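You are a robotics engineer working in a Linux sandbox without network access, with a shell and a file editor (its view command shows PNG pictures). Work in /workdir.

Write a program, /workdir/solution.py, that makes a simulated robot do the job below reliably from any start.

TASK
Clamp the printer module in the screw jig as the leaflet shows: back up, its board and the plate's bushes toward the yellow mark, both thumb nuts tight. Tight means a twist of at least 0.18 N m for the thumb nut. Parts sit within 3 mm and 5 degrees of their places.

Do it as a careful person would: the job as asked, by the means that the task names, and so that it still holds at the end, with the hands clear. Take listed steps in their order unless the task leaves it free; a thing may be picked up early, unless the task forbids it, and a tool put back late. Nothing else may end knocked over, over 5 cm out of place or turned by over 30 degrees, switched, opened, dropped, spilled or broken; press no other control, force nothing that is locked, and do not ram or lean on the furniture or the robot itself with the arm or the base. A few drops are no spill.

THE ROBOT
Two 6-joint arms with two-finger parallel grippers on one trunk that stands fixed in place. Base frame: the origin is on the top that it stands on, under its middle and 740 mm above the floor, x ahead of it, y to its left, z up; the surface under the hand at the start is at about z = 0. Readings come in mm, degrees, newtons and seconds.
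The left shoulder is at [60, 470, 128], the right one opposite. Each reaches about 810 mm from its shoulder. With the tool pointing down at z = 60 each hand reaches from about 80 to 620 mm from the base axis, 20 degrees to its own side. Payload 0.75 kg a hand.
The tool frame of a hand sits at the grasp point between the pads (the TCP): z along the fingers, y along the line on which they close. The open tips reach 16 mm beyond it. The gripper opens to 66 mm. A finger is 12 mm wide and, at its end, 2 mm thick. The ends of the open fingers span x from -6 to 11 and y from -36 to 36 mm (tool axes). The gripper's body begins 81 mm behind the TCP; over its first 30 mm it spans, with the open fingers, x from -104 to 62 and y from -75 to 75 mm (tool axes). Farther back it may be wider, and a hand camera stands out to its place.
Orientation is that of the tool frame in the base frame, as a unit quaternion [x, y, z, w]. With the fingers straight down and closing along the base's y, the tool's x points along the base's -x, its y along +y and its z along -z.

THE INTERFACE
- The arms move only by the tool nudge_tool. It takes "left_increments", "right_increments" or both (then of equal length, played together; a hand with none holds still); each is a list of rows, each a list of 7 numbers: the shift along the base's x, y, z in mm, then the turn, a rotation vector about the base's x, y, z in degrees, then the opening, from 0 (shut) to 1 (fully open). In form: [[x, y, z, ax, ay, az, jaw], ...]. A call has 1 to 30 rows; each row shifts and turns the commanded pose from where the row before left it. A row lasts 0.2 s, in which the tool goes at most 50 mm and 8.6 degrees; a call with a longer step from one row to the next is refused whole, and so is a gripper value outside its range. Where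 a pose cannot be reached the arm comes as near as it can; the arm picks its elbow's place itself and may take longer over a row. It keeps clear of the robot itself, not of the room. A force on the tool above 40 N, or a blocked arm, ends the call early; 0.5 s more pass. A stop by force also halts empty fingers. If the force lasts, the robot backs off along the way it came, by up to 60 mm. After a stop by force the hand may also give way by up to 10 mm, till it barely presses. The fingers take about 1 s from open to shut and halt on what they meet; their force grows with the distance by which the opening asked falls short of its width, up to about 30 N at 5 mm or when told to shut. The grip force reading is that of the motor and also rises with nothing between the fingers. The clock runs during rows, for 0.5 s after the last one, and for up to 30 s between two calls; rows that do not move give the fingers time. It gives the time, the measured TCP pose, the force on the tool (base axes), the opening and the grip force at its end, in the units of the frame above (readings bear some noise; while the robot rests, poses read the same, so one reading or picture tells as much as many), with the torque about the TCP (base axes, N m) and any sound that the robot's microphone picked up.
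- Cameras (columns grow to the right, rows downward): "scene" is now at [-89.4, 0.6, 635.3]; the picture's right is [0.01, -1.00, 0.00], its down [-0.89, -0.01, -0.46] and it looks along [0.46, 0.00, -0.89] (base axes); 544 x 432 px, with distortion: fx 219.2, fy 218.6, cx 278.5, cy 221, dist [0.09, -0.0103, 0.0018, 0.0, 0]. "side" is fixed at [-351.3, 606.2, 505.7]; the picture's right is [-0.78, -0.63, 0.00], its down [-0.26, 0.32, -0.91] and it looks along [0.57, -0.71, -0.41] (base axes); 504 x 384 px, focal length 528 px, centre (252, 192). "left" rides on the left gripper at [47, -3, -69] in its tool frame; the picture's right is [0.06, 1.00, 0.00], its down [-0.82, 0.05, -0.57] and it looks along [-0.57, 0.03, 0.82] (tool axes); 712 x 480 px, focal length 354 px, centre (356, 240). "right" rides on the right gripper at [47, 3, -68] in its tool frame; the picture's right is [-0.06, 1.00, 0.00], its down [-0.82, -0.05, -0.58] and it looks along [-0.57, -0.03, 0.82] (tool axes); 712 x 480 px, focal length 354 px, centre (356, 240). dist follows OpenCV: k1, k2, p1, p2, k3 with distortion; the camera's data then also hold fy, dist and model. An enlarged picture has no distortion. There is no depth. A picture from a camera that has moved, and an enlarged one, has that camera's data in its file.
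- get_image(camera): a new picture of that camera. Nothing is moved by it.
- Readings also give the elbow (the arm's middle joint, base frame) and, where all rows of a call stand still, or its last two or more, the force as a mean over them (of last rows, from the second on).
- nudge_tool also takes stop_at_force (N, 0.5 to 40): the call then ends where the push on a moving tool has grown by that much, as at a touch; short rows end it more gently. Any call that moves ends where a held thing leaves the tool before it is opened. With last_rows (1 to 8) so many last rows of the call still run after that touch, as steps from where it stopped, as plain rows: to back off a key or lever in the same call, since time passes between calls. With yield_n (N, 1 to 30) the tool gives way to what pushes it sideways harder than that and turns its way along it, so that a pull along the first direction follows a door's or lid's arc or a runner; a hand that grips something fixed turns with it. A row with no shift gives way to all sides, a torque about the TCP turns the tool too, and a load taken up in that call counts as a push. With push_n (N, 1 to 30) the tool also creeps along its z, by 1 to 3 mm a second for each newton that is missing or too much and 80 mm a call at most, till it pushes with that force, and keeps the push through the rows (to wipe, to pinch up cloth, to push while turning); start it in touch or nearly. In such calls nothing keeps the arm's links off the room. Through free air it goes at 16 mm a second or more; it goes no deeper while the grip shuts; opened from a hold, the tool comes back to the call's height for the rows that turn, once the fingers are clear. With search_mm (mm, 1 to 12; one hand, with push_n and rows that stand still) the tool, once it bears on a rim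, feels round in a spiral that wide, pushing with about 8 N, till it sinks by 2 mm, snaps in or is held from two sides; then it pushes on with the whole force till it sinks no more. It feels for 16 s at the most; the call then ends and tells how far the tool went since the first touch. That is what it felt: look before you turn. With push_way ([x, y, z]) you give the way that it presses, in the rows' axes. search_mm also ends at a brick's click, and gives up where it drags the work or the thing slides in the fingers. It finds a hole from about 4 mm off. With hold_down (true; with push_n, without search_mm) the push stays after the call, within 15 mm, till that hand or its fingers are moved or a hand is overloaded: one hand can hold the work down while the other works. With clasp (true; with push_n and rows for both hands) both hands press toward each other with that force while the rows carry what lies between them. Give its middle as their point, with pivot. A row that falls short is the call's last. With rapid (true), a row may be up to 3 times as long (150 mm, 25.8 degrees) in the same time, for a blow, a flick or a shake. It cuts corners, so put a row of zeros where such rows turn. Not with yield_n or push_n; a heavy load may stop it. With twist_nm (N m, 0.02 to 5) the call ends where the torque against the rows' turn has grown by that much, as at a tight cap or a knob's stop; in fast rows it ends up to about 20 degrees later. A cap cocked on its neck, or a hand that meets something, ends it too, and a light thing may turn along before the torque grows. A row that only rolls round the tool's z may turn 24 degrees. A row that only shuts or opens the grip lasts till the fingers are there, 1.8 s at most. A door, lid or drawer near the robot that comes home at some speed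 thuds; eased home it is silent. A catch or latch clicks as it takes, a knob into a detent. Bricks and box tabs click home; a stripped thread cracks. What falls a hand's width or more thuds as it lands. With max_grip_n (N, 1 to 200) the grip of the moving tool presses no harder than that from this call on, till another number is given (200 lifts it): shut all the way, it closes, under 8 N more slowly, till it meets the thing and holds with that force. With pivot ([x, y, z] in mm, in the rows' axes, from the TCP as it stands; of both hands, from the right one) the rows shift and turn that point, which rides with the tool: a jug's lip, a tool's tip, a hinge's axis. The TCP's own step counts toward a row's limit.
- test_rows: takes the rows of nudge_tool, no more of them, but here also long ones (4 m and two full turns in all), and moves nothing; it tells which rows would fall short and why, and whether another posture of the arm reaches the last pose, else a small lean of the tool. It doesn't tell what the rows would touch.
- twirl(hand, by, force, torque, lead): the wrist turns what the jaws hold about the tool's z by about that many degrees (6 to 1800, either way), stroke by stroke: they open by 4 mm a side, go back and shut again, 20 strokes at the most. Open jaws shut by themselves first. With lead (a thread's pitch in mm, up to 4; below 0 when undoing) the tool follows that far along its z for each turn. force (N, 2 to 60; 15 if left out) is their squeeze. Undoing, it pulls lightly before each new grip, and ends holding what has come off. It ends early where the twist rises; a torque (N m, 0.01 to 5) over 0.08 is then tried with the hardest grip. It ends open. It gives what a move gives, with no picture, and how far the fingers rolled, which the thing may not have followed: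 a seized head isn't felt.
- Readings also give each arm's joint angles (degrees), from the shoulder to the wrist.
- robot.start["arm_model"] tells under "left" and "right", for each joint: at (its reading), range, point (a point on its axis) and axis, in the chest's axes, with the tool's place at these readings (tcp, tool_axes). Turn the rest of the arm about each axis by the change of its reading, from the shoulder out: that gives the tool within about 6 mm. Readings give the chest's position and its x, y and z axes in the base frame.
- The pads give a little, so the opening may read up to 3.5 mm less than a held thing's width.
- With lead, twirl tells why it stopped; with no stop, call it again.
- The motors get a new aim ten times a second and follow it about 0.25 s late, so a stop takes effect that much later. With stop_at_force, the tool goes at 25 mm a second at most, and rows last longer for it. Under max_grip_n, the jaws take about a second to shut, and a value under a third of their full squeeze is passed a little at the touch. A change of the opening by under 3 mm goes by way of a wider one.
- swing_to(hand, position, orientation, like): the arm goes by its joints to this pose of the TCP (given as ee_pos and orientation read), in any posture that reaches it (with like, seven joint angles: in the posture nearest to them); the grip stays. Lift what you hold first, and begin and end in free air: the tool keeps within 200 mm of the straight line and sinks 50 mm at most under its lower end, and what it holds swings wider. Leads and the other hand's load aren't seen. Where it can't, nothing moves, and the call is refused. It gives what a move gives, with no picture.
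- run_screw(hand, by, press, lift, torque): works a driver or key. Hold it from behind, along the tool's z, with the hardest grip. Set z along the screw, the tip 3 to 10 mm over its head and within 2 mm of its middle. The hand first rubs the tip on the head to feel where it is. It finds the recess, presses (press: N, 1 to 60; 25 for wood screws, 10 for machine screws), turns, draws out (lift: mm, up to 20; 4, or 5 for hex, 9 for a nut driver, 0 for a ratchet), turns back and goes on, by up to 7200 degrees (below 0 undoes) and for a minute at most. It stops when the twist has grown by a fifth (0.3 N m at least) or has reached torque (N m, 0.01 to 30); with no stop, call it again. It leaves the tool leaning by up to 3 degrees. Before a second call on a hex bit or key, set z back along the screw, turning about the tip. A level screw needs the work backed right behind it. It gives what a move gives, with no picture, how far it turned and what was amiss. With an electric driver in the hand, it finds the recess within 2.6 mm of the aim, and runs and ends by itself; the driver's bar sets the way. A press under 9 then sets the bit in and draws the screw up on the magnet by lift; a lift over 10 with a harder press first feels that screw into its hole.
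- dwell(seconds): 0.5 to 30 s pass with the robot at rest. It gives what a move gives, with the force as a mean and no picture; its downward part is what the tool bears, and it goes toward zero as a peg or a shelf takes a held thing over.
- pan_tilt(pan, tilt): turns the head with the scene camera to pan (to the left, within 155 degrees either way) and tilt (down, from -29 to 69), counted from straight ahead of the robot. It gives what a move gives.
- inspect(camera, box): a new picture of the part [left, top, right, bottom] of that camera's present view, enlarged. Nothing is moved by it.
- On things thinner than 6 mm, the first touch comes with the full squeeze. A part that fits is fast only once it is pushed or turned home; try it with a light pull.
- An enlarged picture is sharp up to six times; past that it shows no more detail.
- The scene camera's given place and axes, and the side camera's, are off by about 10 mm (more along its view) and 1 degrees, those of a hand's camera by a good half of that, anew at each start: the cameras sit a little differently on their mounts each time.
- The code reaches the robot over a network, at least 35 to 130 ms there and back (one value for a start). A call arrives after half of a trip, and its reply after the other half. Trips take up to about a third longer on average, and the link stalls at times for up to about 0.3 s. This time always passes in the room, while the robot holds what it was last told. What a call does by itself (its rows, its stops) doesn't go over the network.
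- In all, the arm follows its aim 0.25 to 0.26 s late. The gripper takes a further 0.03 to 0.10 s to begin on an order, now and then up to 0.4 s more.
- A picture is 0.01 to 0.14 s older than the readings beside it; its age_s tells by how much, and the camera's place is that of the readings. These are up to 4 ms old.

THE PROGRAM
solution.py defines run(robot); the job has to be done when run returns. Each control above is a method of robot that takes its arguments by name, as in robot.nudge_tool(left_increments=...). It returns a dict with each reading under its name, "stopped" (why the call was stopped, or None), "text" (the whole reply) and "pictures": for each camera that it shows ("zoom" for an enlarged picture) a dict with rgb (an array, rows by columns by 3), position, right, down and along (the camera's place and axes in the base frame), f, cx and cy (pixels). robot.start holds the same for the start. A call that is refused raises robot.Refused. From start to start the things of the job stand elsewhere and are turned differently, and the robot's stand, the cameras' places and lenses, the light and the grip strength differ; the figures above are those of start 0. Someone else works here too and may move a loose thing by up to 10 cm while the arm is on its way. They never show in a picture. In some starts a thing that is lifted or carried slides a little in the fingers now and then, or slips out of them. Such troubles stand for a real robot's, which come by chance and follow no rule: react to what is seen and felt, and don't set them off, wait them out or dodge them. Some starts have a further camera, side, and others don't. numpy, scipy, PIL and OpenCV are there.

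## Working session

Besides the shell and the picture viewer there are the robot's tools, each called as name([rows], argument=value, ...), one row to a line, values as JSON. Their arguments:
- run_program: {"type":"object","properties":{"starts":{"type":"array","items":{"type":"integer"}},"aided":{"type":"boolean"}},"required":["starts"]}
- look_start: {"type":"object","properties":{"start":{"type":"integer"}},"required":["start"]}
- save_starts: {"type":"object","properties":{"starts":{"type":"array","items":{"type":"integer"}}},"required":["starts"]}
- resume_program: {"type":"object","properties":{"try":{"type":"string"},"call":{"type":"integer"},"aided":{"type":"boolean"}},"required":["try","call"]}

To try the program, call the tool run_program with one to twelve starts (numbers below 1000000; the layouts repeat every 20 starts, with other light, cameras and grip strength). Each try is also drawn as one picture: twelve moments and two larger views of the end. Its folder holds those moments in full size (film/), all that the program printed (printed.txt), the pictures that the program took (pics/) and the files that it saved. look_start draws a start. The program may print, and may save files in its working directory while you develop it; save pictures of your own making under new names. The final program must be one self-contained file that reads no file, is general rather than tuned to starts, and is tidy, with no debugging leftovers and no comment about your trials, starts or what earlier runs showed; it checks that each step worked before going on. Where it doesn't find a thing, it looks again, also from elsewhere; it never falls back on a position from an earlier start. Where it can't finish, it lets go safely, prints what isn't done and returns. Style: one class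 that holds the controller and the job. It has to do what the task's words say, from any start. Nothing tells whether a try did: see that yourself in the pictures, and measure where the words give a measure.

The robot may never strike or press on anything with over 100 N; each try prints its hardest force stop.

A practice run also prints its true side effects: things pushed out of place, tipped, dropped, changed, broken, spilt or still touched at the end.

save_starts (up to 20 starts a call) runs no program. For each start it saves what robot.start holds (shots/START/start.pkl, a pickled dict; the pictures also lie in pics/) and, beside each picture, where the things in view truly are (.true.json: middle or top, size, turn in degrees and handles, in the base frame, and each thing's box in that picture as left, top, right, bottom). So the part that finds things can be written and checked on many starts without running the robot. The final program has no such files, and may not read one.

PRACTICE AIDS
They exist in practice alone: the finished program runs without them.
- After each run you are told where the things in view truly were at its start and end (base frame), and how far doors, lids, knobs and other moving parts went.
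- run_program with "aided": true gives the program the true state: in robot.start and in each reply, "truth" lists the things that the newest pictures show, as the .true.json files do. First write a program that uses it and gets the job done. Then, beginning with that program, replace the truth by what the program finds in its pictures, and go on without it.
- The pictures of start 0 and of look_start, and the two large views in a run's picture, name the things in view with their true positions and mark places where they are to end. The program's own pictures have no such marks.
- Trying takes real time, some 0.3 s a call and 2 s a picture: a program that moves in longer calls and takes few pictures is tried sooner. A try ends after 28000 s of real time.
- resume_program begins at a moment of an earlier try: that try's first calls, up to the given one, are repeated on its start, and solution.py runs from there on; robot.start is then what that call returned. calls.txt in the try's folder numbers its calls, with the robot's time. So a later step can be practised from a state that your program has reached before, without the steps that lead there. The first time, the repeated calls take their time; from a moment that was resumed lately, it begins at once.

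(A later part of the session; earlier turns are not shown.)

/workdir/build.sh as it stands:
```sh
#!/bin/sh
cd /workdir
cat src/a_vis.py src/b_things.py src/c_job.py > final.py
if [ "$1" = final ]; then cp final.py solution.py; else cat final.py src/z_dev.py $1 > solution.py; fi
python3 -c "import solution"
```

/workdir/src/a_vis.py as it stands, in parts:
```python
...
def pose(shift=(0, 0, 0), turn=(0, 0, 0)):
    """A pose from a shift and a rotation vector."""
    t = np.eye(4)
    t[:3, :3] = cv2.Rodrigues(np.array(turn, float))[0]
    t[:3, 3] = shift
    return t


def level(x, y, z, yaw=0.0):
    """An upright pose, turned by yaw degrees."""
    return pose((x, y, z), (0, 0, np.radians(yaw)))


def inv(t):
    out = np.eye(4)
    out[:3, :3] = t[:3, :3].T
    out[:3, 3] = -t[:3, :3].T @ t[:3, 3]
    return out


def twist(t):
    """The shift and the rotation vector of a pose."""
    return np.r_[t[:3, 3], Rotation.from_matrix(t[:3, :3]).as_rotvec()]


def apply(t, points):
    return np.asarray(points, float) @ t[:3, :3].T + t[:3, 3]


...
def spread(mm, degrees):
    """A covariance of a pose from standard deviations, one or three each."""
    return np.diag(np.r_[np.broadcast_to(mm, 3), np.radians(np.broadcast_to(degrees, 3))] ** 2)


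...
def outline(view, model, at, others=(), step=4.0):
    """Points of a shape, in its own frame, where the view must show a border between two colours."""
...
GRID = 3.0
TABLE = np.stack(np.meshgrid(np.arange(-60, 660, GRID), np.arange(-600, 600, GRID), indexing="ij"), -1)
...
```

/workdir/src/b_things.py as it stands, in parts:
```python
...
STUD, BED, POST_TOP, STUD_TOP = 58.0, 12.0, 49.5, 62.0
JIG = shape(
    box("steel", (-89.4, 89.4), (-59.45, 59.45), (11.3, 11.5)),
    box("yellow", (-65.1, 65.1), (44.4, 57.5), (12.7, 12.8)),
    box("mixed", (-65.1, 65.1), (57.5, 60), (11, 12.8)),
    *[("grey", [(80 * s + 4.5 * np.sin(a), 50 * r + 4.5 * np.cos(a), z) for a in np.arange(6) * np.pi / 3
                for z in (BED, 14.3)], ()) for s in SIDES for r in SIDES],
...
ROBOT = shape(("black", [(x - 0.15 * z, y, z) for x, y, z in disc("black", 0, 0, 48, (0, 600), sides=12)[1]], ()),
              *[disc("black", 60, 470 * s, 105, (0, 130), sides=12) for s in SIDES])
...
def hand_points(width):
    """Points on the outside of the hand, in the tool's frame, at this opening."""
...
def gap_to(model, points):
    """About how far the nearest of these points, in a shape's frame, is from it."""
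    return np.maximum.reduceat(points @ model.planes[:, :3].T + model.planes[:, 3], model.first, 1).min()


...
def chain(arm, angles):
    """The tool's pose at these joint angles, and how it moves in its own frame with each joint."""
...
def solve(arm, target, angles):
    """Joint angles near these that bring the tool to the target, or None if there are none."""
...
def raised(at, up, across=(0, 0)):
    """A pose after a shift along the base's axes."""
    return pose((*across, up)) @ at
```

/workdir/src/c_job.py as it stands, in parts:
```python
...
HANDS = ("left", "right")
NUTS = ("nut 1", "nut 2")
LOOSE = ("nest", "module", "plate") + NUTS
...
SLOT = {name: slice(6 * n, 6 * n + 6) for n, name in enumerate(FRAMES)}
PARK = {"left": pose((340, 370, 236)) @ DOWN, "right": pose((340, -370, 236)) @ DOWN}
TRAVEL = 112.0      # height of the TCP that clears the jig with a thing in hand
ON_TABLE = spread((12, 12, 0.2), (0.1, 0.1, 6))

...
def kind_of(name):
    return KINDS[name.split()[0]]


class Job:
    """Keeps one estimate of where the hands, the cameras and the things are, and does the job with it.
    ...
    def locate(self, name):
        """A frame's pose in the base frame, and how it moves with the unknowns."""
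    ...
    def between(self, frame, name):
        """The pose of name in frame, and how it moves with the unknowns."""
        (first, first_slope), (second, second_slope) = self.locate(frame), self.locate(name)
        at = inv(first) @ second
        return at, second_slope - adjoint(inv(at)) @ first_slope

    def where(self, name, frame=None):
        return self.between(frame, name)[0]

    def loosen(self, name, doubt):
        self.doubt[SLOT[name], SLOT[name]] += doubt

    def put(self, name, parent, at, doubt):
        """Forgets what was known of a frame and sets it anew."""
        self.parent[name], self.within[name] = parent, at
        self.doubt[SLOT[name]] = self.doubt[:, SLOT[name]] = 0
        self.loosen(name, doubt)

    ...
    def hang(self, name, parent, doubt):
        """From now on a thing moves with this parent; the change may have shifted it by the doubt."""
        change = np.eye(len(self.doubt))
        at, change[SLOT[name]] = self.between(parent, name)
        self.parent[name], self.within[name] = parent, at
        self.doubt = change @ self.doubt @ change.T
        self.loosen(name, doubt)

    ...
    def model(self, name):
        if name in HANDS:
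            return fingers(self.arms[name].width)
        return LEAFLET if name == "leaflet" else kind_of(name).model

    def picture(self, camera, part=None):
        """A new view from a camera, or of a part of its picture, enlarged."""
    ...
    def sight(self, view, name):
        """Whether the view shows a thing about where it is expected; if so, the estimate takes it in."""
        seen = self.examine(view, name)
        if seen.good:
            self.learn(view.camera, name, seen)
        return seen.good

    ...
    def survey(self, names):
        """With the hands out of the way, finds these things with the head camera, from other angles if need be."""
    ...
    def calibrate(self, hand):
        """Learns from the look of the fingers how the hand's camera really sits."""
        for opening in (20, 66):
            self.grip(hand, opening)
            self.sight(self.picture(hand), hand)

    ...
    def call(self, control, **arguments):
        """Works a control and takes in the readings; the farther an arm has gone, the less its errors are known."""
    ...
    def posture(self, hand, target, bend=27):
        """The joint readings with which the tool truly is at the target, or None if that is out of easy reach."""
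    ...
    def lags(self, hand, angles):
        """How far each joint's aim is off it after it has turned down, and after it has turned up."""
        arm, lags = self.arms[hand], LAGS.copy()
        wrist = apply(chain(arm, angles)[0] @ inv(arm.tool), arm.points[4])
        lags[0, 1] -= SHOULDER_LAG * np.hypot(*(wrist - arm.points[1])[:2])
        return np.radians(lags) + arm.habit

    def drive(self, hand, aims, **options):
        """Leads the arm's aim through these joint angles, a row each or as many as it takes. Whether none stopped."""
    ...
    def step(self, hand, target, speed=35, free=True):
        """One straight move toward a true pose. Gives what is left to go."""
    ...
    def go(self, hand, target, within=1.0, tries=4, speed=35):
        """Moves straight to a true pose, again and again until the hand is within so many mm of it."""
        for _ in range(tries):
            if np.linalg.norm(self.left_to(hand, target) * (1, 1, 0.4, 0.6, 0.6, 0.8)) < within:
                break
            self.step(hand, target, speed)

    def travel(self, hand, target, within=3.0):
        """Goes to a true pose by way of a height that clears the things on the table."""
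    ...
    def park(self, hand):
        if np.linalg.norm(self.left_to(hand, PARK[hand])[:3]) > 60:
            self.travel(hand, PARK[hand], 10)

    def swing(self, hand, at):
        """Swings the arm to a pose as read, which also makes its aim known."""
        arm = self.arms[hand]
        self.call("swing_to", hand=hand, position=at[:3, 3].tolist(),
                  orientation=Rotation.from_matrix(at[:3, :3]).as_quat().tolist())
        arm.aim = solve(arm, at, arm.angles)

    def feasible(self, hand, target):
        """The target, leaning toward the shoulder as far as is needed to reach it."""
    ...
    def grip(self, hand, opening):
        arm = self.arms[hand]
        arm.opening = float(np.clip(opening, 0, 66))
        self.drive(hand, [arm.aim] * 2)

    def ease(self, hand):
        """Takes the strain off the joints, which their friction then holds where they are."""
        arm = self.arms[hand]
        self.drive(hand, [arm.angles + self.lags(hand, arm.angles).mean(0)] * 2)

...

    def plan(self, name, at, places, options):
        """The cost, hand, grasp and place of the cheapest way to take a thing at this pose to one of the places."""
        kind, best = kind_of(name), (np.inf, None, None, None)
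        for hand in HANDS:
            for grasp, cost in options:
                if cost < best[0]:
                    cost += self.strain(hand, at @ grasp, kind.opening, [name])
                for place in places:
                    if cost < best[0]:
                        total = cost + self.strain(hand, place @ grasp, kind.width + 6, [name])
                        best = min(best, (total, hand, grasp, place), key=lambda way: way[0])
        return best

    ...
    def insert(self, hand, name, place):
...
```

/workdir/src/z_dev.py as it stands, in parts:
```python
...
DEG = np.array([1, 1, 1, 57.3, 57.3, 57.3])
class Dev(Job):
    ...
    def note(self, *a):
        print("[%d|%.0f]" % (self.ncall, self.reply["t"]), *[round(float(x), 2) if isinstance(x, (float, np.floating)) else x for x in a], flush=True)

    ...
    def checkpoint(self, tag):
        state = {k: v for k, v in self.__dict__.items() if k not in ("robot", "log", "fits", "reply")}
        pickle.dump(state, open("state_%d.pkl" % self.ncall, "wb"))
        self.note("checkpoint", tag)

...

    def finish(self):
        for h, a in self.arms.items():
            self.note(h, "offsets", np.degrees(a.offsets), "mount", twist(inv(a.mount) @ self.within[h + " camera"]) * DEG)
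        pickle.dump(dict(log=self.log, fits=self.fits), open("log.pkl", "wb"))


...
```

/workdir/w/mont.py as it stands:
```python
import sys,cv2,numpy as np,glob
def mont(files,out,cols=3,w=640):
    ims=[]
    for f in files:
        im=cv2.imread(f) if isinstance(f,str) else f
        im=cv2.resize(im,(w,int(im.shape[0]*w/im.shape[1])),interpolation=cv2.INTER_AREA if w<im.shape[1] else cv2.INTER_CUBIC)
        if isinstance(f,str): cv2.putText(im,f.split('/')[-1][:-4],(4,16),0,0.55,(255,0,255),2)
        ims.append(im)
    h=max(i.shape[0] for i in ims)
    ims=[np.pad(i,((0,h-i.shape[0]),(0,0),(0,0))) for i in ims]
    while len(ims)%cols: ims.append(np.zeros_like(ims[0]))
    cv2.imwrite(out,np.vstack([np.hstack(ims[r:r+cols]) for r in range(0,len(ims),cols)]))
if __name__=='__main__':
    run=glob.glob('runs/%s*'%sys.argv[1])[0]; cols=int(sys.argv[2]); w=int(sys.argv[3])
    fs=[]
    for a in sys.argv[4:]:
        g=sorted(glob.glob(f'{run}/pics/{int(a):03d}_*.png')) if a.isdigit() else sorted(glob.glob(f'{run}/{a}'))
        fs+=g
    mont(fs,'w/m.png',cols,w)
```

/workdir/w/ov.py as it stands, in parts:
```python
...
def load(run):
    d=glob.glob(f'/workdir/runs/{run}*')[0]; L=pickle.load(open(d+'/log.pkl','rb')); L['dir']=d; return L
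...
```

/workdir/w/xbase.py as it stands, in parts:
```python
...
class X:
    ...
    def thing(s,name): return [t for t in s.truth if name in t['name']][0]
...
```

View /workdir/w/m.png

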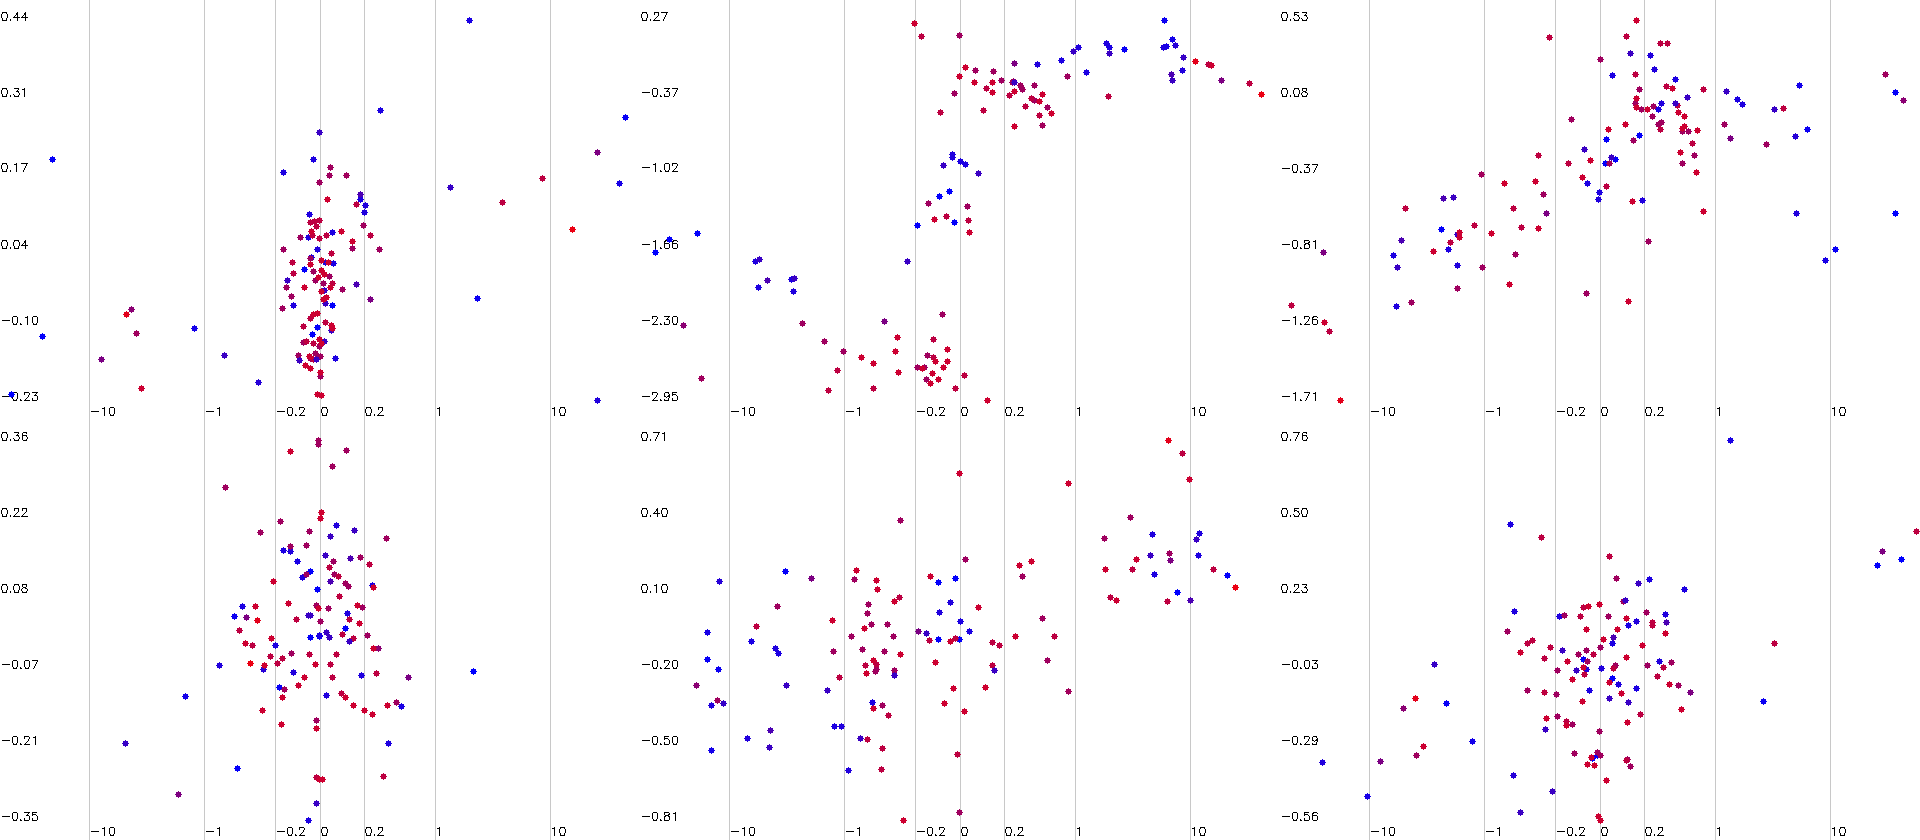

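```bash
cd /workdir && cat > w/e3.py <<'E'
import sys; sys.path.insert(0,'w')
from ov import *
s=pickle.load(open('shots/0/start.pkl','rb')); j=S.Job(N(start=s))
R=[]
for run in sys.argv[1:]:
  for l in load(run)['log']:
    if 'hand' not in l or l['r']['stopped'] or l['opts']: continue
    h=l['hand']; arm=j.arms[h]; T,J=S.chain(arm,l['q']); r=l['r']
    Jv,Jw=T[:3,:3]@J[:3]/1000,T[:3,:3]@J[3:]
    F=np.array(r[h+'_contact_force']); M=np.array(r[h+'_torque'])
    wrist=S.apply(T@S.inv(arm.tool),arm.points[4]); rr=np.hypot(*(wrist-arm.points[1])[:2])
    qj=np.radians(r[h+'_joint angles'])[S.JOINTS]
    R.append(dict(h=h,Jv=Jv,Jw=Jw,F=F,M=M,lag=np.degrees(l['aim']-l['q']),lagj=np.degrees(l['aim']-qj),r=rr/1000,d=(wrist-T[:3,3])/1000,dq=np.degrees(l['q']-l['q0']),e=np.degrees(qj-l['q'])))
G=lambda k:np.array([r[k] for r in R])
lag,lagj,rr=G('lag'),G('lagj'),G('r')
for h in S.HANDS: e=G('e')[G('h')==h]; print(h,'joint reading - solved',e.mean(0),e.std(0))
for nm,f in dict(wrist=lambda r:r['Jv'].T@r['F']+r['Jw'].T@(np.cross(r['d'],r['F'])+r['M']),wrist0=lambda r:r['Jv'].T@r['F']+r['Jw'].T@(np.cross(r['d'],r['F']))).items():
    tau=np.array([f(r) for r in R])
    for k in range(6):
        A=np.c_[tau[:,k],np.ones(len(R)),rr]; x=np.linalg.lstsq(A,lag[:,k],rcond=None)[0]; xj=np.linalg.lstsq(A,lagj[:,k],rcond=None)[0]; print(nm,k,x,(A@x-lag[:,k]).std().round(3),(A@xj-lagj[:,k]).std().round(3))
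# position-only
A=np.vstack([np.linalg.solve(r['Jv']@r['Jv'].T,np.c_[r['Jv']*r['lag'],r['Jv'][:,1:3],r['Jv'][:,1]*r['r']]) for r in R]); b=G('F').ravel()
x=np.linalg.lstsq(A,b,rcond=None)[0]; print('pos only',x,(A@x-b).std(),b.std())
E
python3 w/e3.py 008
```

```text
left joint reading - solved [ 0.   -0.01  0.01 -0.01 -0.    0.01] [0.04 0.05 0.07 0.06 0.08 0.08]
right joint reading - solved [ 0.01  0.01 -0.04 -0.01  0.02  0.01] [0.04 0.06 0.09 0.05 0.08 0.07]
wrist 0 [-0.15  0.12 -0.31] 0.113 0.115
wrist 1 [-0.42  0.41 -3.16] 0.343 0.34
wrist 2 [-0.25 -0.19 -0.28] 0.254 0.245
wrist 3 [-0.47 -0.    0.01] 0.14 0.143
wrist 4 [-0.65 -0.07  0.1 ] 0.224 0.207
wrist 5 [-2.27  0.12 -0.34] 0.218 0.211
wrist0 0 [-0.16  0.12 -0.31] 0.113 0.114
wrist0 1 [-0.4   0.31 -3.01] 0.351 0.349
wrist0 2 [-0.22 -0.24 -0.2 ] 0.257 0.248
wrist0 3 [-67.01  -0.01   0.04] 0.143 0.149
wrist0 4 [-481.88   -0.2     0.32] 0.263 0.244
wrist0 5 [-17.07   0.11  -0.34] 0.232 0.222
pos only [   -1.7     -2.18    -9.23    -1.79    -5.54 -1251.38     1.18    -3.57    -7.53] 3.0237343726597676 5.696342356123599
```

```bash
cd /workdir && cat > w/e4.py <<'E'
import sys; sys.path.insert(0,'w')
from ov import *
s=pickle.load(open('shots/0/start.pkl','rb')); j=S.Job(N(start=s))
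a=j.arms['right']; print(np.degrees(a.limits)); print(a.points)
for z in (20,76,111):
  for r in (520,540,560,580,590,600,610,620):
    T=S.pose((60+r*0.4,-470+r*0.9165,z))@S.DOWN; q=S.solve(a,T,a.rest); print(z,r,None if q is None else np.degrees(q))
E
python3 w/e4.py
```

```text
[[-175.  175.]
 [-104.   70.]
 [   2.  178.]
 [-175.  175.]
 [-105.  126.]
 [-175.  175.]]
[[  60.  -469.9   80.1]
 [  60.  -469.9  128.1]
 [ 157.9 -342.1  388.2]
 [ 277.9 -185.2  419.5]
 [ 338.  -106.8  435.1]
 [ 337.4 -107.9  330.4]]
20 520 [66.41 39.71 69.98  0.05 70.32 66.34]
20 540 [66.41 44.08 61.87  0.05 74.07 66.34]
20 560 [66.41 49.16 52.29  0.04 78.58 66.35]
20 580 [66.41 55.65 39.8   0.04 84.57 66.35]
20 590 [66.41 60.23 30.85  0.04 88.94 66.36]
20 600 None
20 610 None
20 620 None
76 520 [66.41 36.34 64.95  0.04 78.73 66.35]
76 540 [66.41 41.21 56.22  0.04 82.58 66.35]
76 560 [66.41 47.07 45.43  0.04 87.51 66.36]
76 580 [66.41 55.59 29.2   0.04 95.23 66.36]
76 590 None
76 600 None
76 610 None
76 620 None
111 520 [66.41 35.12 60.33  0.04 84.57 66.35]
111 540 [66.41 40.47 50.86  0.04 88.69 66.36]
111 560 [66.41 47.28 38.36  0.04 94.38 66.36]
111 580 None
111 590 None
111 600 None
111 610 None
111 620 None
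```

```bash
cd /workdir && python3 - <<'E'
s=open('src/c_job.py').read()
a=s.index('    def ease(self')
s=s[:a]+'''    def jog(self, hand, turn):
        """Turns single joints a little while friction holds the others; one that has stuck is pulled on harder."""
        arm = self.arms[hand]
        (down, up), lag = self.lags(hand, arm.angles), arm.aim - arm.angles
        lag = np.where(turn > 0, np.maximum(lag, up), np.where(turn < 0, np.minimum(lag, down), lag))
        if not self.drive(hand, [arm.angles + lag + share * turn for share in (0.3, 0.7, 1, 1)]):
            raise RuntimeError(f"the {hand} arm was stopped")

    def ease(self, hand):
        """Takes the strain off the joints, which their friction then holds where they are."""
        arm = self.arms[hand]
        self.drive(hand, [arm.angles + self.lags(hand, arm.angles).mean(0)] * 2)

    # ------------------------------------------------------------ planning

    def clearance(self, target, opening, without):
        """How far the hand at this pose stays from everything but this thing."""
        points = apply(target, hand_points(opening))
        gaps = [gap_to(self.model(name), apply(inv(self.where(name)), points)) for name in ("jig", "leaflet") + LOOSE
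                if name in self.within and name != without]
        return min(gaps + [gap_to(ROBOT, points), points[:, 2].min() + 3])

    def strain(self, hand, target, opening, without):
        """A cost for working at this pose: it grows with a straight elbow, a wound-up wrist and things nearby."""
        low = self.posture(hand, target)
        high = None if low is None else self.posture(hand, raised(target, 28), 20)
        if high is None:
            return np.inf
        tight = max(0, 8 - self.clearance(target, opening, without))
        return max(0, 55 - np.degrees(high[2])) / 10 + (low[5] / 2.4) ** 4 + tight ** 2 / 20

    def plan(self, name, at, frame, places, options):
        """The cheapest move that takes a thing from this pose to one of the places in the frame."""
        kind, base, known = kind_of(name), self.where(frame), {}
        best = SimpleNamespace(cost=np.inf)
        for hand in HANDS:
            for grasp, cost in options:
                if cost < best.cost:
                    cost += self.strain(hand, at @ grasp, kind.opening, name)
                for place in places if cost < best.cost else ():
                    key = hand, tuple((place @ grasp).round(3).flat)
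                    if key not in known:
                        known[key] = self.strain(hand, base @ place @ grasp, kind.width + 6, name)
                    if cost + known[key] < best.cost:
                        best = SimpleNamespace(cost=cost + known[key], hand=hand, name=name, grasp=grasp, frame=frame,
                                               place=place)
        return best

    def spots(self, name):
        """Poses for a thing on free mat, where both hands reach best."""
        mat = cv2.medianBlur(self.masks["mat"].astype(np.uint8), 5)
        free = cv2.distanceTransform(mat, cv2.DIST_L2, 5) * GRID > np.hypot(*kind_of(name).size) / 2 + 18
        reach = np.max([np.linalg.norm(TABLE - arm.points[1, :2], axis=2) for arm in self.arms.values()], 0)
        reach[~free | (np.linalg.norm(TABLE, axis=2) < 125)] = np.inf
        found = []
        while len(found) < 3 and np.isfinite(reach.min()):
            found.append(TABLE[np.unravel_index(reach.argmin(), reach.shape)])
            reach[np.linalg.norm(TABLE - found[-1], axis=2) < 50] = np.inf
        return [level(*spot, 0, turn) for spot in found for turn in range(0, 360, 45)]

    def next_move(self):
        """The move that brings the next part to the jig, or first to where a hand can take it there."""
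        left = [name for name in LOOSE if name not in self.done]
        kind = kind_of(left[0])
        if left[0] in NUTS:
            studs = [[stud @ level(0, 0, 0, turn) for turn in range(0, 360, 30)] for stud in kind.places
                     if all(stud[0, 3] != place[0, 3] for place in self.done.values())]
            choices = [list(zip(order, studs)) for order in (left, left[::-1])[:len(left)]]
        else:
            choices = [[(left[0], kind.places)]]
        if not all(name in self.within for name, _ in choices[0]):
            raise RuntimeError(f"the {left[0].split()[0]} is nowhere to be seen")
        plans = [[(self.plan(name, self.where(name), "jig", places, kind.grasps), name, places)
                  for name, places in choice] for choice in choices]
        direct, name, places = min(min(plans, key=lambda plan: sum(min(move.cost, 2 * RELAY) for move, _, _ in plan)),
                                   key=lambda entry: entry[0].cost)
        if direct.cost < RELAY:
            return direct
        self.survey(left)
        spots = self.spots(name)
        onward = [self.plan(name, spot, "jig", places, kind.grasps).cost for spot in spots]
        spots = [spot for spot, cost in zip(spots, onward) if cost < min(min(onward) + 1, direct.cost - RELAY / 2)]
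        relay = self.plan(name, self.where(name), None, spots, kind.grasps + kind.lifts)
        if min(relay.cost, direct.cost) > 4 * RELAY:
            raise RuntimeError(f"no hand can take the {name} to the jig")
        return relay if relay.cost + RELAY / 2 < direct.cost else direct

    # ------------------------------------------------------------ handling

    def pick(self, move):
        """Takes a thing from where it lies, looking at it on the way down."""
        hand, name = move.hand, move.name
        self.park(HANDS[hand == "left"])
        self.arms[hand].opening = kind_of(name).opening
        for height, back in ((130, 35), (65, 20), (30, 0)):
            target = self.where(name) @ move.grasp
            self.travel(hand, self.feasible(hand, raised(target, height, back * target[:2, 0])), 1.5 + height / 25)
            if not self.sight(self.picture(hand), name):
                raise RuntimeError(f"the {name} is not where it was")
        target = self.where(name) @ move.grasp
        self.go(hand, raised(target, 22), 1.5, 3, 15)
        self.go(hand, target, 1.5, 3, 10)
        self.ease(hand)
        self.grip(hand, 0)
        self.hang(name, hand, spread(1.2, 1.5))
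        self.go(hand, raised(self.where(hand), 25), 3, 1, 12)
        self.check_hold(move, self.picture(hand))

    def check_hold(self, move, view):
        """Makes sure that the thing is still in the hand; the estimate follows it if it has slid."""
        if abs(self.arms[move.hand].width - kind_of(move.name).width) < 7:
            for doubt in (spread(0.3, 0.4), spread(4, 6)):
                self.loosen(move.name, doubt)
                if self.sight(view, move.name):
                    return
        raise RuntimeError(f"the {move.name} is not in the hand")

    def look_down(self, move):
        """A look at the held thing and the jig."""
        view = self.picture(move.hand)
        self.check_hold(move, view)
        self.sight(view, "jig")
        if "plate" in self.done:
            self.sight(view, "plate")

    def over(self, move, up=0.0, across=(0, 0)):
        """The tool's pose that brings the held thing above its place."""
        return raised(self.where(move.frame) @ move.place @ self.where(move.hand, move.name), up, across)

    def height(self, move):
        return self.where(move.name, move.frame)[2, 3] - move.place[2, 3]

    def lookouts(self, move, up):
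        """Two shifts from above a thing's place from which the camera sees most of the jig past the held thing."""
        hand, rated = move.hand, []
        mount = self.where(hand + " camera", hand)
        others = [(self.model(hand), inv(mount)), (self.model(move.name), self.where(move.name, hand + " camera"))]
        for across in [(reach * np.cos(a), reach * np.sin(a)) for reach in (40, 80) for a in np.arange(8) * np.pi / 4]:
            at = self.over(move, up, across)
            if self.posture(hand, at) is not None and self.clearance(at, 66, move.name) > 8:
                fixed = [(self.model(other), inv(at @ mount) @ self.where(other)) for other in self.done]
                line = outline(self.arms[hand].lens, JIG, inv(at @ mount) @ self.where("jig"), others + fixed, step=12)
                extent = np.linalg.det(np.cov(line.points[:, :2].T)) ** 0.25 if len(line.points) > 8 else 0
                rated.append((len(line.points) * extent / (1 + np.hypot(*across) / 200), across))
        rated = [across for _, across in sorted(rated, reverse=True)]
        return [a for a in rated if np.hypot(*np.subtract(a, rated[0])) > 60][:1] + rated[:1]

    def approach(self, move):
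        """Brings the held thing over its place in the jig, by way of looks from around it."""
        up = max(STUD_TOP + 16 - move.place[2, 3], 26)
        for n, across in enumerate(self.lookouts(move, up) + [(0, 0)]):
            (self.go if n else self.travel)(move.hand, self.feasible(move.hand, self.over(move, up, across)), 4)
            self.look_down(move)

    def trim(self, move, up, shift):
        """Turns the wrist's joints till the shoulder alone will bring the held thing to this height over its place."""
        for _ in range(8):
            at, slope = self.between(move.frame, move.name)
            miss = twist(inv(at) @ raised(move.place, up, shift)) * (1, 1, 1, 1, 1, move.name not in NUTS)
            turn = np.linalg.solve(slope[[0, 1, 2, 5], SLOT[move.hand]][:, [1, 3, 4, 5]], miss[[0, 1, 2, 5]])[1:]
            turn *= np.abs(turn) > np.radians((0.11, 0.1, 0.25))
            self.note("    trim", miss * DEG, np.degrees(turn))
            if not turn.any():
                break
            self.jog(move.hand, np.r_[0, 0, 0, turn])

    def lower(self, move, up):
        """Lowers the held thing by the shoulder alone to this height. Whether it got there without bearing."""
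        arm = self.arms[move.hand]
        for _ in range(14):
            gap = self.height(move) - up
            strain = (arm.aim - arm.angles - self.lags(move.hand, arm.angles)[1])[1]
            self.note("    lower", self.off(move), np.degrees(strain), self.reply[move.hand + "_contact_force"])
            if gap < 0.5 or strain > np.radians(1):
                break
            rate = -self.locate(move.name)[1][2, SLOT[move.hand]][1]
            self.jog(move.hand, np.eye(6)[1] * min(gap + 0.5, 4) / rate)
        return gap < 0.5

    def seat(self, move):
        """Lowers the held thing straight till it bears on its place."""
        height = self.height(move)
        for up in np.linspace(height, 2, int(height / 8) + 2)[1:] if height > 4 else ():
            if self.step(move.hand, self.over(move, up), 8, free=False)[2] < -5:
                break
        self.lower(move, -5)

    def insert(self, move):
        """Leads the held thing into its place; where it meets a rim, lifts it, looks again and tries beside."""
        entry = kind_of(move.name).entry
        for shift in [(0, 0)] * 2 + [(0.8 * np.cos(a), 0.8 * np.sin(a)) for a in np.arange(6) * 2.4]:
            self.go(move.hand, self.over(move, entry + 5), 1.6, 3, 15)
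            self.look_down(move)
            self.trim(move, entry, shift)
            if self.lower(move, entry - 3.5) or move.name in NUTS:
                self.seat(move)
                if self.height(move) < 3 or move.name in NUTS:
                    return
            self.note("blocked", self.off(move))
            self.ease(move.hand)
        raise RuntimeError(f"the {move.name} does not go into its place")

    def off(self, move):
        return twist(inv(move.place) @ self.where(move.name, move.frame)) * (1, 1, 1, 57.3, 57.3, 57.3)

    def release(self, move):
        """Eases off, opens and draws the hand up."""
        hand = move.hand
        self.ease(hand)
        self.hang(move.name, move.frame, spread(0.7, 0.7))
        self.grip(hand, kind_of(move.name).opening)
        self.go(hand, raised(self.where(hand), 20), 3, 1, 8)
        self.go(hand, self.feasible(hand, raised(self.where(hand), max(10, TRAVEL - self.where(hand)[2, 3]))), 4, 1)

    def set_down(self, move):
        """Puts the held thing on the table."""
        self.travel(move.hand, self.feasible(move.hand, self.over(move, 25)))
        self.check_hold(move, self.picture(move.hand))
        self.seat(move)
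        self.release(move)
        at = self.where(move.name)
        self.put(move.name, None, level(*at[:2, 3], 0, np.degrees(np.arctan2(at[1, 0], at[0, 0]))), ON_TABLE)

    def install(self, move):
        hand, name = move.hand, move.name
        self.approach(move)
        self.insert(move)
        if name in NUTS:
            self.checkpoint("nut")
            self.note("nut at", self.off(move))
            self.look_down(move)
            for _ in range(3):
                self.call("twirl", hand=hand, by=1800, force=20, torque=0.3, lead=1.0)
                self.note("nut at", self.off(move))
                self.picture(hand)
                if "twist" in self.reply["text"]:
                    break
            self.arms[hand].aim = self.arms[hand].angles
            self.arms[hand].opening = self.arms[hand].width
        self.release(move)
        view = self.picture(hand)
        self.sight(view, "jig")
        self.loosen(name, spread(2, 2))
        self.sight(view, name)
        self.note("placed", name, self.off(move))
        self.done[name] = move.place

    def work(self):
        for hand in HANDS:
            self.swing(hand, PARK[hand])
        self.survey(("jig",) + LOOSE)
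        for hand in HANDS:
            self.calibrate(hand)
        for _ in range(12):
            left = [name for name in LOOSE if name not in self.done]
            if not left:
                break
            try:
                move = self.next_move()
                self.pick(move)
                (self.install if move.frame else self.set_down)(move)
            except RuntimeError as trouble:
                self.note("TROUBLE", trouble)
                if any(parent in HANDS for name, parent in self.parent.items() if name in LOOSE):
                    for camera in HANDS + ("scene",):
                        self.picture(camera)
                    return
                self.survey(left)
        for hand in HANDS:
            self.park(hand)


def run(robot):
    Job(robot).work()
'''
s=s.replace('''ON_TABLE = ''','''RELAY = 4.0         # the cost of a move above which the part is first put down elsewhere
ON_TABLE = ''',1)
open('src/c_job.py','w').write(s)
s=open('src/z_dev.py').read()
a=s.index('    def plan('); b=s.index('    def finish(')
s=s[:a]+'''    def next_move(self):
        t = time.time()
        m = super().next_move()
        self.note("PLAN", m.name, self.where(m.name)[:3, 3], m.hand, "cost", m.cost, "grasp", m.grasp[:3, 3], m.grasp[:3, 0], "to", m.frame, m.place[:3, 3], "%.1fs" % (time.time() - t))
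        return m

'''+s[b:]
open('src/z_dev.py','w').write(s)
E
./build.sh
```

```text
(no output)
```

run_program(starts=[0], aided=true)

```text
start 0: the program ran to its end; ended at 403 s after 164 calls; force stops 1, the hardest at 40 N; side effects: jig plate is still touched; picture: runs/009_start0/film.png
truly, at the start (base frame, mm): module nest middle [175.0, 164.0, 11.0], turned -137.0 degrees; bare printer module middle [300.0, 241.0, 16.0], turned 87.0 degrees; guide plate middle [329.0, -197.0, 11.0], turned -39.0 degrees; thumb nut middle [115.0, -110.0, 8.0], turned 167.0 degrees; thumb nut middle [367.0, -41.0, 8.0], turned 12.0 degrees; screw jig leaflet middle [531.0, 17.0, 133.0], turned -91.0 degrees; solder reel middle [465.0, -410.0, 15.0], turned 130.0 degrees; top case middle [265.0, 500.0, 16.0], turned -88.0 degrees; pink display cloth middle [544.0, 438.0, 20.0]
truly, at the end (base frame, mm): module nest middle [265.0, 10.0, 23.0], turned -90.0 degrees; bare printer module middle [268.0, 11.0, 33.0], turned 90.0 degrees; guide plate middle [273.0, 9.0, 65.0], turned -91.0 degrees; thumb nut middle [115.0, -110.0, 8.0], turned 167.0 degrees; thumb nut middle [265.0, -48.0, 68.0], turned 115.0 degrees; screw jig leaflet middle [531.0, 17.0, 133.0], turned -91.0 degrees; top case middle [265.0, 500.0, 16.0], turned -88.0 degrees; pink display cloth middle [544.0, 438.0, 20.0]; printer cover middle [415.0, 610.0, 18.0], turned -86.0 degrees; display middle [315.0, 625.0, 5.0], turned -93.0 degrees; keypad middle [220.0, 625.0, 7.0], turned -85.0 degrees; solder reel middle [465.0, -410.0, 15.0], turned 130.0 degrees
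hand, raised(corner, TRAVEL - corner[2, 3])), 6, 2)
    ~~~~~~~^^^^^^^^^^^^^^^^^^^^^^^^^^^^^^^^^^^^^^^^^^^^^^^^^^^^^^^^^^^^^^^^^^^^^^^^
  File "solution.py", line 757, in go
    self.step(hand, target, speed)
    ~~~~~~~~~^^^^^^^^^^^^^^^^^^^^^
  File "solution.py", line 1113, in step
    left = super().step(hand, target, speed, free)
  File "solution.py", line 744, in step
    raise RuntimeError(f"the {hand} arm was stopped")
RuntimeError: the right arm was stopped
Traceback (most recent call last):
  File "solution.py", line 1054, in work
    (self.install if move.frame else self.set_down)(move)
    ~~~~~~~~~~~~~~~~~~~~~~~~~~~~~~~~~~~~~~~~~~~~~~~^^^^^^
  File "solution.py", line 1033, in install
    self.release(move)
    ~~~~~~~~~~~~^^^^^^
  File "solution.py", line 1005, in release
    self.go(hand, raised(self.where(hand), 20), 3, 1, 8)
    ~~~~~~~^^^^^^^^^^^^^^^^^^^^^^^^^^^^^^^^^^^^^^^^^^^^^
  File "solution.py", line 757, in go
    self.step(hand, target, speed)
    ~~~~~~~~~^^^^^^^^^^^^^^^^^^^^^
  File "solution.py", line 1113, in step
    left = super().step(hand, target, speed, free)
  File "solution.py", line 734, in step
    raise RuntimeError(f"the {hand} hand cannot reach where it has to go")
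RuntimeError: the right hand cannot reach where it has to go

During handling of the above exception, another exception occurred:

Traceback (most recent call last):
  File "solution.py", line 1152, in run
    job.work()
    ~~~~~~~~^^
  File "solution.py", line 1061, in work
    self.survey(left)
    ~~~~~~~~~~~^^^^^^
  File "solution.py", line 644, in survey
    self.park(hand)
    ~~~~~~~~~^^^^^^
  File "solution.py", line 770, in park
    self.travel(hand, PARK[hand], 10)
    ~~~~~~~~~~~^^^^^^^^^^^^^^^^^^^^^^
  File "solution.py", line 765, in travel
    self.go(hand, self.feasible(hand, raised(corner, TRAVEL - corner[2, 3])), 6, 2)
    ~~~~~~~^^^^^^^^^^^^^^^^^^^^^^^^^^^^^^^^^^^^^^^^^^^^^^^^^^^^^^^^^^^^^^^^^^^^^^^^
  File "solution.py", line 757, in go
    self.step(hand, target, speed)
    ~~~~~~~~~^^^^^^^^^^^^^^^^^^^^^
  File "solution.py", line 1113, in step
    left = super().step(hand, target, speed, free)
  File "solution.py", line 744, in step
    raise RuntimeError(f"the {hand} arm was stopped")
RuntimeError: the right arm was stopped

[164|403] left offsets [-1.5  -0.53  0.96  2.4   3.11 -1.07] mount [ 1.25  3.14 11.33  0.19  0.69 -0.03]
[164|403] right offsets [-0.92 -0.9   0.73  4.91 -0.67  2.52] mount [ 0.95 -3.59  0.71  0.1   0.16  0.35]
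```

```bash
cd /workdir; grep -v "  step\|  see" runs/009_start0/printed.txt | cut -c1-420
```

```text
[11|13] grip left 20 -> 20.0 0.0
[13|15] grip left 66 -> 65.9 0.0
[15|17] grip right 20 -> 20.3 0.1
[17|19] grip right 66 -> 66.2 0.0
[18|19] PLAN nest [169.35 152.05   0.  ] left cost 1.15 grasp [ 43.7 -22.9  25. ] [-0.  1. -0.] to jig [ 0.  0. 12.] 0.9s
[29|34] grip left 0 -> 11.2 29.8
[40|49]     trim [-0.49 -0.38 -3.57 -0.1   0.15  0.11] [-0.   -0.27  0.  ]
[41|51]     trim [-0.44  0.14 -0.57  0.03  0.04  0.08] [ 0. -0.  0.]
[41|51]     lower [ 0.44 -0.14 38.07 -0.03 -0.04 -0.08] -0.22 [0.5, -0.4, 2.2]
[42|53]     lower [ 0.38 -0.01 34.96  0.09 -0.15 -0.06] 0.15 [0.7, -2.1, 3.9]
[43|54]     lower [ 1.02  0.21 32.27  0.32 -0.49 -0.06] -0.02 [-4.7, 10.1, -1.3]
[48|61]     lower [ 0.03 -0.11  1.97 -0.11 -0.08 -0.18] -0.04 [0.8, -3.0, 4.6]
[49|62]     lower [-0.09 -0.16  0.42 -0.12  0.15 -0.17] 0.45 [-1.4, 2.1, 7.7]
[50|64]     lower [-0.11 -0.09  0.49  0.    0.16 -0.17] 0.87 [-5.0, 8.6, 8.6]
[51|65]     lower [-0.06  0.1   0.3   0.    0.16 -0.28] 1.32 [-0.1, -0.9, 14.9]
[53|67] grip left 32 -> 32.5 0.1
[56|71] placed nest [ 0.08 -0.42 -0.21 -1.17  0.4  -0.1 ]
[56|71] PLAN module [285.76 234.31  -0.  ] left cost 0.01 grasp [ 3.4  2.3 25. ] [-1.  0. -0.] to jig [ 0.  -0.5 16.5] 0.1s
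[66|87] grip left 0 -> 58.2 28.3
[77|101]     trim [ 0.09 -0.58 -3.52  0.03 -0.39  0.02] [ 0.15 -0.12 -0.  ]
[78|103]     trim [-0.02 -0.6  -1.53  0.19 -0.22  0.01] [ 0.15 -0.   -0.  ]
[79|104]     trim [ 0.23 -0.47 -0.33  0.27 -0.14  0.  ] [ 0.14 -0.   -0.  ]
[80|105]     trim [-0.    0.71  0.1   0.6  -0.14 -0.15] [-0.17 -0.   -0.  ]
[81|107]     trim [ 0.15  0.66  0.3   0.51 -0.22 -0.16] [-0.14 -0.   -0.  ]
[82|108]     trim [ 0.43 -0.13  0.39  0.52 -0.22 -0.16] [ 0. -0. -0.]
[82|108]     lower [-0.43  0.12 15.61 -0.52  0.22  0.16] -0.37 [1.7, -3.5, 2.8]
[83|110]     lower [-2.02  0.09 10.85 -0.6   0.78  0.02] -0.03 [-3.9, 10.2, -1.0]
[85|112]     lower [-0.02 -0.1   2.44 -0.06 -0.16  0.02] 0.14 [1.4, -3.4, 4.4]
[86|113]     lower [-0.52 -0.39  0.37 -0.06  0.    0.03] 0.45 [-0.6, 2.3, 8.6]
[87|115]     lower [-0.42 -0.49  0.37 -0.06  0.    0.03] 0.9 [-2.3, 7.9, 8.3]
[88|116]     lower [-0.13 -0.58  0.37 -0.06  0.01 -0.05] 1.3 [0.1, 4.0, 15.7]
[90|118] grip left 66 -> 66.1 0.0
[93|122] placed module [-0.6  -1.26  0.22 -0.79 -0.56  0.41]
[93|122] PLAN plate [ 317.75 -207.18   -0.  ] right cost 0.06 grasp [ 0.   3.4 26. ] [-0. -1. -0.] to jig [ 0.   0.  49.5] 0.2s
[104|139] grip right 0 -> 30.9 30.3
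[115|156]     trim [-0.65 -0.09 -3.56  0.09  0.31 -0.28] [ 0.   -0.24  0.27]
[116|158]     trim [-0.24  0.17 -1.69  0.09  0.09 -0.24] [-0.   -0.12  0.  ]
[117|159]     trim [-0.09  0.37 -1.28  0.09  0.21 -0.13] [-0. -0.  0.]
[117|159]     lower [ 0.09 -0.37 13.79 -0.09 -0.21  0.13] -0.22 [-5.1, -12.7, -1.0]
[118|160]     lower [-1.22  0.21 10.07  0.14  0.13  0.06] 0.33 [2.5, 3.1, 4.5]
[119|162]     lower [-0.58  0.04  6.82 -0.2  -0.56 -0.04] -0.18 [-5.9, -14.5, -1.4]
[120|163]     lower [-0.62  0.11  1.1   0.04 -0.11 -0.05] -2.38 [7.2, 18.2, -0.6]
[121|164]     lower [-0.47  0.22 -0.18  0.05 -0.   -0.19] 0.5 [-0.6, -1.1, 7.1]
[122|166]     lower [-0.57  0.23 -0.18  0.05 -0.   -0.19] 0.91 [-4.0, -12.0, 7.9]
[123|167]     lower [-0.52  0.22 -0.19  0.04 -0.12 -0.18] 1.27 [-4.1, -12.9, 9.6]
[125|170] grip right 52 -> 52.3 0.2
[128|173] placed plate [-0.46  0.05 -0.07 -0.54 -0.44 -0.14]
[128|173] PLAN nut 1 [363.23 -40.33  -0.  ] right cost 1.07 grasp [ 0.  0. 20.] [-0.5  -0.87 -0.  ] to jig [58.   0.  55.5] 3.3s
[138|190] grip right 0 -> 26.5 29.6
[149|204]     trim [ 0.21 -0.05 -3.95 -0.11 -0.02  0.  ] [-0. -0.  0.]
[149|204]     lower [-0.21  0.04 10.45  0.11  0.02 -0.02] -0.05 [1.4, 2.8, 3.5]
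[150|207]     lower [-0.72 -0.16  5.59 -0.2  -0.08 -0.06] -0.05 [-2.8, -8.2, -1.2]
[151|208]     lower [-0.64 -0.21  5.59 -0.2  -0.08 -0.06] 0.39 [-1.6, -2.3, 5.5]
[152|209]     lower [-0.61 -0.25  5.68 -0.26 -0.17  0.06] 0.71 [-3.6, -7.8, 5.5]
[153|211]     lower [-0.61 -0.25  5.58 -0.26 -0.18 -0.06] 1.09 [2.9, 5.6, 17.6]
[154|212]     lower [-0.57  0.04  4.77 -0.1  -0.14  0.04] 1.08 [0.1, 2.1, 19.0]
[154|212] checkpoint nut
[154|212] nut at [-0.57  0.04  4.77 -0.1  -0.14  0.04]
[156|277] twirl ['fingers rolled: 204.0', 'strokes: 5']
[156|277] nut at [  4.75  -1.16  -2.54  -0.97  -2.   -89.9 ]
[158|344] twirl ['fingers rolled: 3.0', 'strokes: 3']
[158|344] nut at [   5.91    0.3   -26.9    -1.61   -3.47 -115.77]
[160|398] STOPPED the arm has no room for the strokes
[160|398] twirl ['fingers rolled: 3.0', 'strokes: 3', 'stopped: the arm has no room for the strokes']
[160|398] nut at [   2.79    0.78  -27.15   -2.83   -4.69 -116.2 ]
[163|401] grip right 48 -> 52.6 29.2
[163|401] TROUBLE the right hand cannot reach where it has to go
[164|403] STOPPED stopped in row 7 (right hand): the force on the tool passed its limit at 40 N (the readings are from after the stop); the commanded pose is now the measured one
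Traceback (most recent call last):
  File "solution.py", line 1054, in work
    (self.install if move.frame else self.set_down)(move)
    ~~~~~~~~~~~~~~~~~~~~~~~~~~~~~~~~~~~~~~~~~~~~~~~^^^^^^
  File "solution.py", line 1033, in install
    self.release(move)
    ~~~~~~~~~~~~^^^^^^
  File "solution.py", line 1005, in release
    self.go(hand, raised(self.where(hand), 20), 3, 1, 8)
    ~~~~~~~^^^^^^^^^^^^^^^^^^^^^^^^^^^^^^^^^^^^^^^^^^^^^
  File "solution.py", line 757, in go
    self.step(hand, target, speed)
    ~~~~~~~~~^^^^^^^^^^^^^^^^^^^^^
  File "solution.py", line 1113, in step
    left = super().step(hand, target, speed, free)
  File "solution.py", line 734, in step
    raise RuntimeError(f"the {hand} hand cannot reach where it has to go")
RuntimeError: the right hand cannot reach where it has to go

During handling of the above exception, another exception occurred:

Traceback (most recent call last):
  File "solution.py", line 1152, in run
    job.work()
    ~~~~~~~~^^
  File "solution.py", line 1061, in work
    self.survey(left)
    ~~~~~~~~~~~^^^^^^
  File "solution.py", line 644, in survey
    self.park(hand)
    ~~~~~~~~~^^^^^^
  File "solution.py", line 770, in park
    self.travel(hand, PARK[hand], 10)
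    ~~~~~~~~~~~^^^^^^^^^^^^^^^^^^^^^^
  File "solution.py", line 765, in travel
    self.go(hand, self.feasible(hand, raised(corner, TRAVEL - corner[2, 3])), 6, 2)
    ~~~~~~~^^^^^^^^^^^^^^^^^^^^^^^^^^^^^^^^^^^^^^^^^^^^^^^^^^^^^^^^^^^^^^^^^^^^^^^^
  File "solution.py", line 757, in go
    self.step(hand, target, speed)
    ~~~~~~~~~^^^^^^^^^^^^^^^^^^^^^
  File "solution.py", line 1113, in step
    left = super().step(hand, target, speed, free)
  File "solution.py", line 744, in step
    raise RuntimeError(f"the {hand} arm was stopped")
RuntimeError: the right arm was stopped
Traceback (most recent call last):
  File "solution.py", line 1054, in work
    (self.install if move.frame else self.set_down)(move)
    ~~~~~~~~~~~~~~~~~~~~~~~~~~~~~~~~~~~~~~~~~~~~~~~^^^^^^
  File "solution.py", line 1033, in install
    self.release(move)
    ~~~~~~~~~~~~^^^^^^
  File "solution.py", line 1005, in release
    self.go(hand, raised(self.where(hand), 20), 3, 1, 8)
    ~~~~~~~^^^^^^^^^^^^^^^^^^^^^^^^^^^^^^^^^^^^^^^^^^^^^
  File "solution.py", line 757, in go
    self.step(hand, target, speed)
    ~~~~~~~~~^^^^^^^^^^^^^^^^^^^^^
  File "solution.py", line 1113, in step
    left = super().step(hand, target, speed, free)
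  File "solution.py", line 734, in step
    raise RuntimeError(f"the {hand} hand cannot reach where it has to go")
RuntimeError: the right hand cannot reach where it has to go

During handling of the above exception, another exception occurred:

Traceback (most recent call last):
  File "solution.py", line 1152, in run
    job.work()
    ~~~~~~~~^^
  File "solution.py", line 1061, in work
    self.survey(left)
    ~~~~~~~~~~~^^^^^^
  File "solution.py", line 644, in survey
    self.park(hand)
    ~~~~~~~~~^^^^^^
  File "solution.py", line 770, in park
    self.travel(hand, PARK[hand], 10)
    ~~~~~~~~~~~^^^^^^^^^^^^^^^^^^^^^^
  File "solution.py", line 765, in travel
    self.go(hand, self.feasible(hand, raised(corner, TRAVEL - corner[2, 3])), 6, 2)
    ~~~~~~~^^^^^^^^^^^^^^^^^^^^^^^^^^^^^^^^^^^^^^^^^^^^^^^^^^^^^^^^^^^^^^^^^^^^^^^^
  File "solution.py", line 757, in go
    self.step(hand, target, speed)
    ~~~~~~~~~^^^^^^^^^^^^^^^^^^^^^
  File "solution.py", line 1113, in step
    left = super().step(hand, target, speed, free)
  File "solution.py", line 744, in step
    raise RuntimeError(f"the {hand} arm was stopped")
RuntimeError: the right arm was stopped

[164|403] left offsets [-1.5  -0.53  0.96  2.4   3.11 -1.07] mount [ 1.25  3.14 11.33  0.19  0.69 -0.03]
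[164|403] right offsets [-0.92 -0.9   0.73  4.91 -0.67  2.52] mount [ 0.95 -3.59  0.71  0.1   0.16  0.35]
```

```bash
cd /workdir && cat > w/txt.py <<'E'
import sys; sys.path.insert(0,'w')
from ov import *
L=load(sys.argv[1])
for l in L['log']:
    if l['n'] in map(int,sys.argv[2:]): print(l['n'],l['name'],{k:v for k,v in l['k'].items() if 'incr' not in k}); print(l['r']['text']); print([k for k in l['r'] if not k.startswith(('left','right'))])
E
python3 w/txt.py 009 154 156 158 | grep -v "^left\|^chest\|^head"; tail -15 runs/009_start0/calls.txt | cut -c1-200; python3 w/mont.py 009 2 800 v149.jpg v155.jpg v157.jpg v159.jpg
```

```text
154 nudge_tool {}
t: 212.0
right_ee_pos: [270.4, -49.0, 77.9]
right_orientation: [-0.051, 0.998, -0.029, 0.028]
right_contact_force: [0.1, 2.1, 19.0]
right_torque: [-0.26, 0.3, -0.09]
right_grip_width: 26.3
right_finger_force: 29.9
right_joint angles: [65.3, 27.1, 0.0, 80.5, -4.5, 73.9, 60.8]
right_elbow: [137.7, -298.0, 366.9]
right joints allow a turn about the tool's z of: [110.0, -230.0]
['stopped', 'text', 't', 'chest position', 'chest axes', 'head pan, tilt', 'truth']
156 twirl {'hand': 'right', 'by': 1800, 'force': 20, 'torque': 0.3, 'lead': 1.0}
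t: 277.1
right_ee_pos: [273.0, -53.4, 70.0]
right_orientation: [0.669, 0.742, -0.011, 0.037]
right_contact_force: [3.9, 7.3, 1.1]
right_mean force: [3.32, 8.39, 0.98]
right_torque: [-0.05, 0.1, 0.0]
right_grip_width: 66.0
right_finger_force: 0.0
right_joint angles: [64.5, 27.7, 0.0, 81.1, -3.8, 73.6, 149.7]
right_elbow: [141.6, -296.4, 364.3]
fingers rolled: 204.0
strokes: 5
['stopped', 'text', 't', 'chest position', 'chest axes', 'head pan, tilt', 'fingers rolled', 'strokes', 'truth']
158 twirl {'hand': 'right', 'by': 1800, 'force': 20, 'torque': 0.3, 'lead': 1.0}
t: 344.3
right_ee_pos: [275.3, -53.9, 45.3]
right_orientation: [0.817, 0.575, -0.012, 0.036]
right_contact_force: [-2.4, -5.4, 0.8]
right_mean force: [-3.19, -5.85, 0.3]
right_torque: [0.22, -0.04, 0.09]
right_grip_width: 66.0
right_finger_force: 0.1
right_joint angles: [63.9, 30.0, 0.0, 82.2, -3.1, 71.0, 174.7]
right_elbow: [149.5, -290.5, 357.1]
fingers rolled: 3.0
strokes: 3
['stopped', 'text', 't', 'chest position', 'chest axes', 'head pan, tilt', 'fingers rolled', 'strokes', 'truth']
150 206.7 s nudge_tool
151 208.0 s nudge_tool
152 209.4 s nudge_tool
153 210.8 s nudge_tool
154 212.0 s nudge_tool
155 212.2 s get_image
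156 277.1 s twirl
157 277.1 s get_image
158 344.3 s twirl
159 344.4 s get_image
160 398.0 s twirl
161 398.1 s get_image
162 399.6 s nudge_tool
163 401.2 s nudge_tool
164 403.2 s nudge_tool
```

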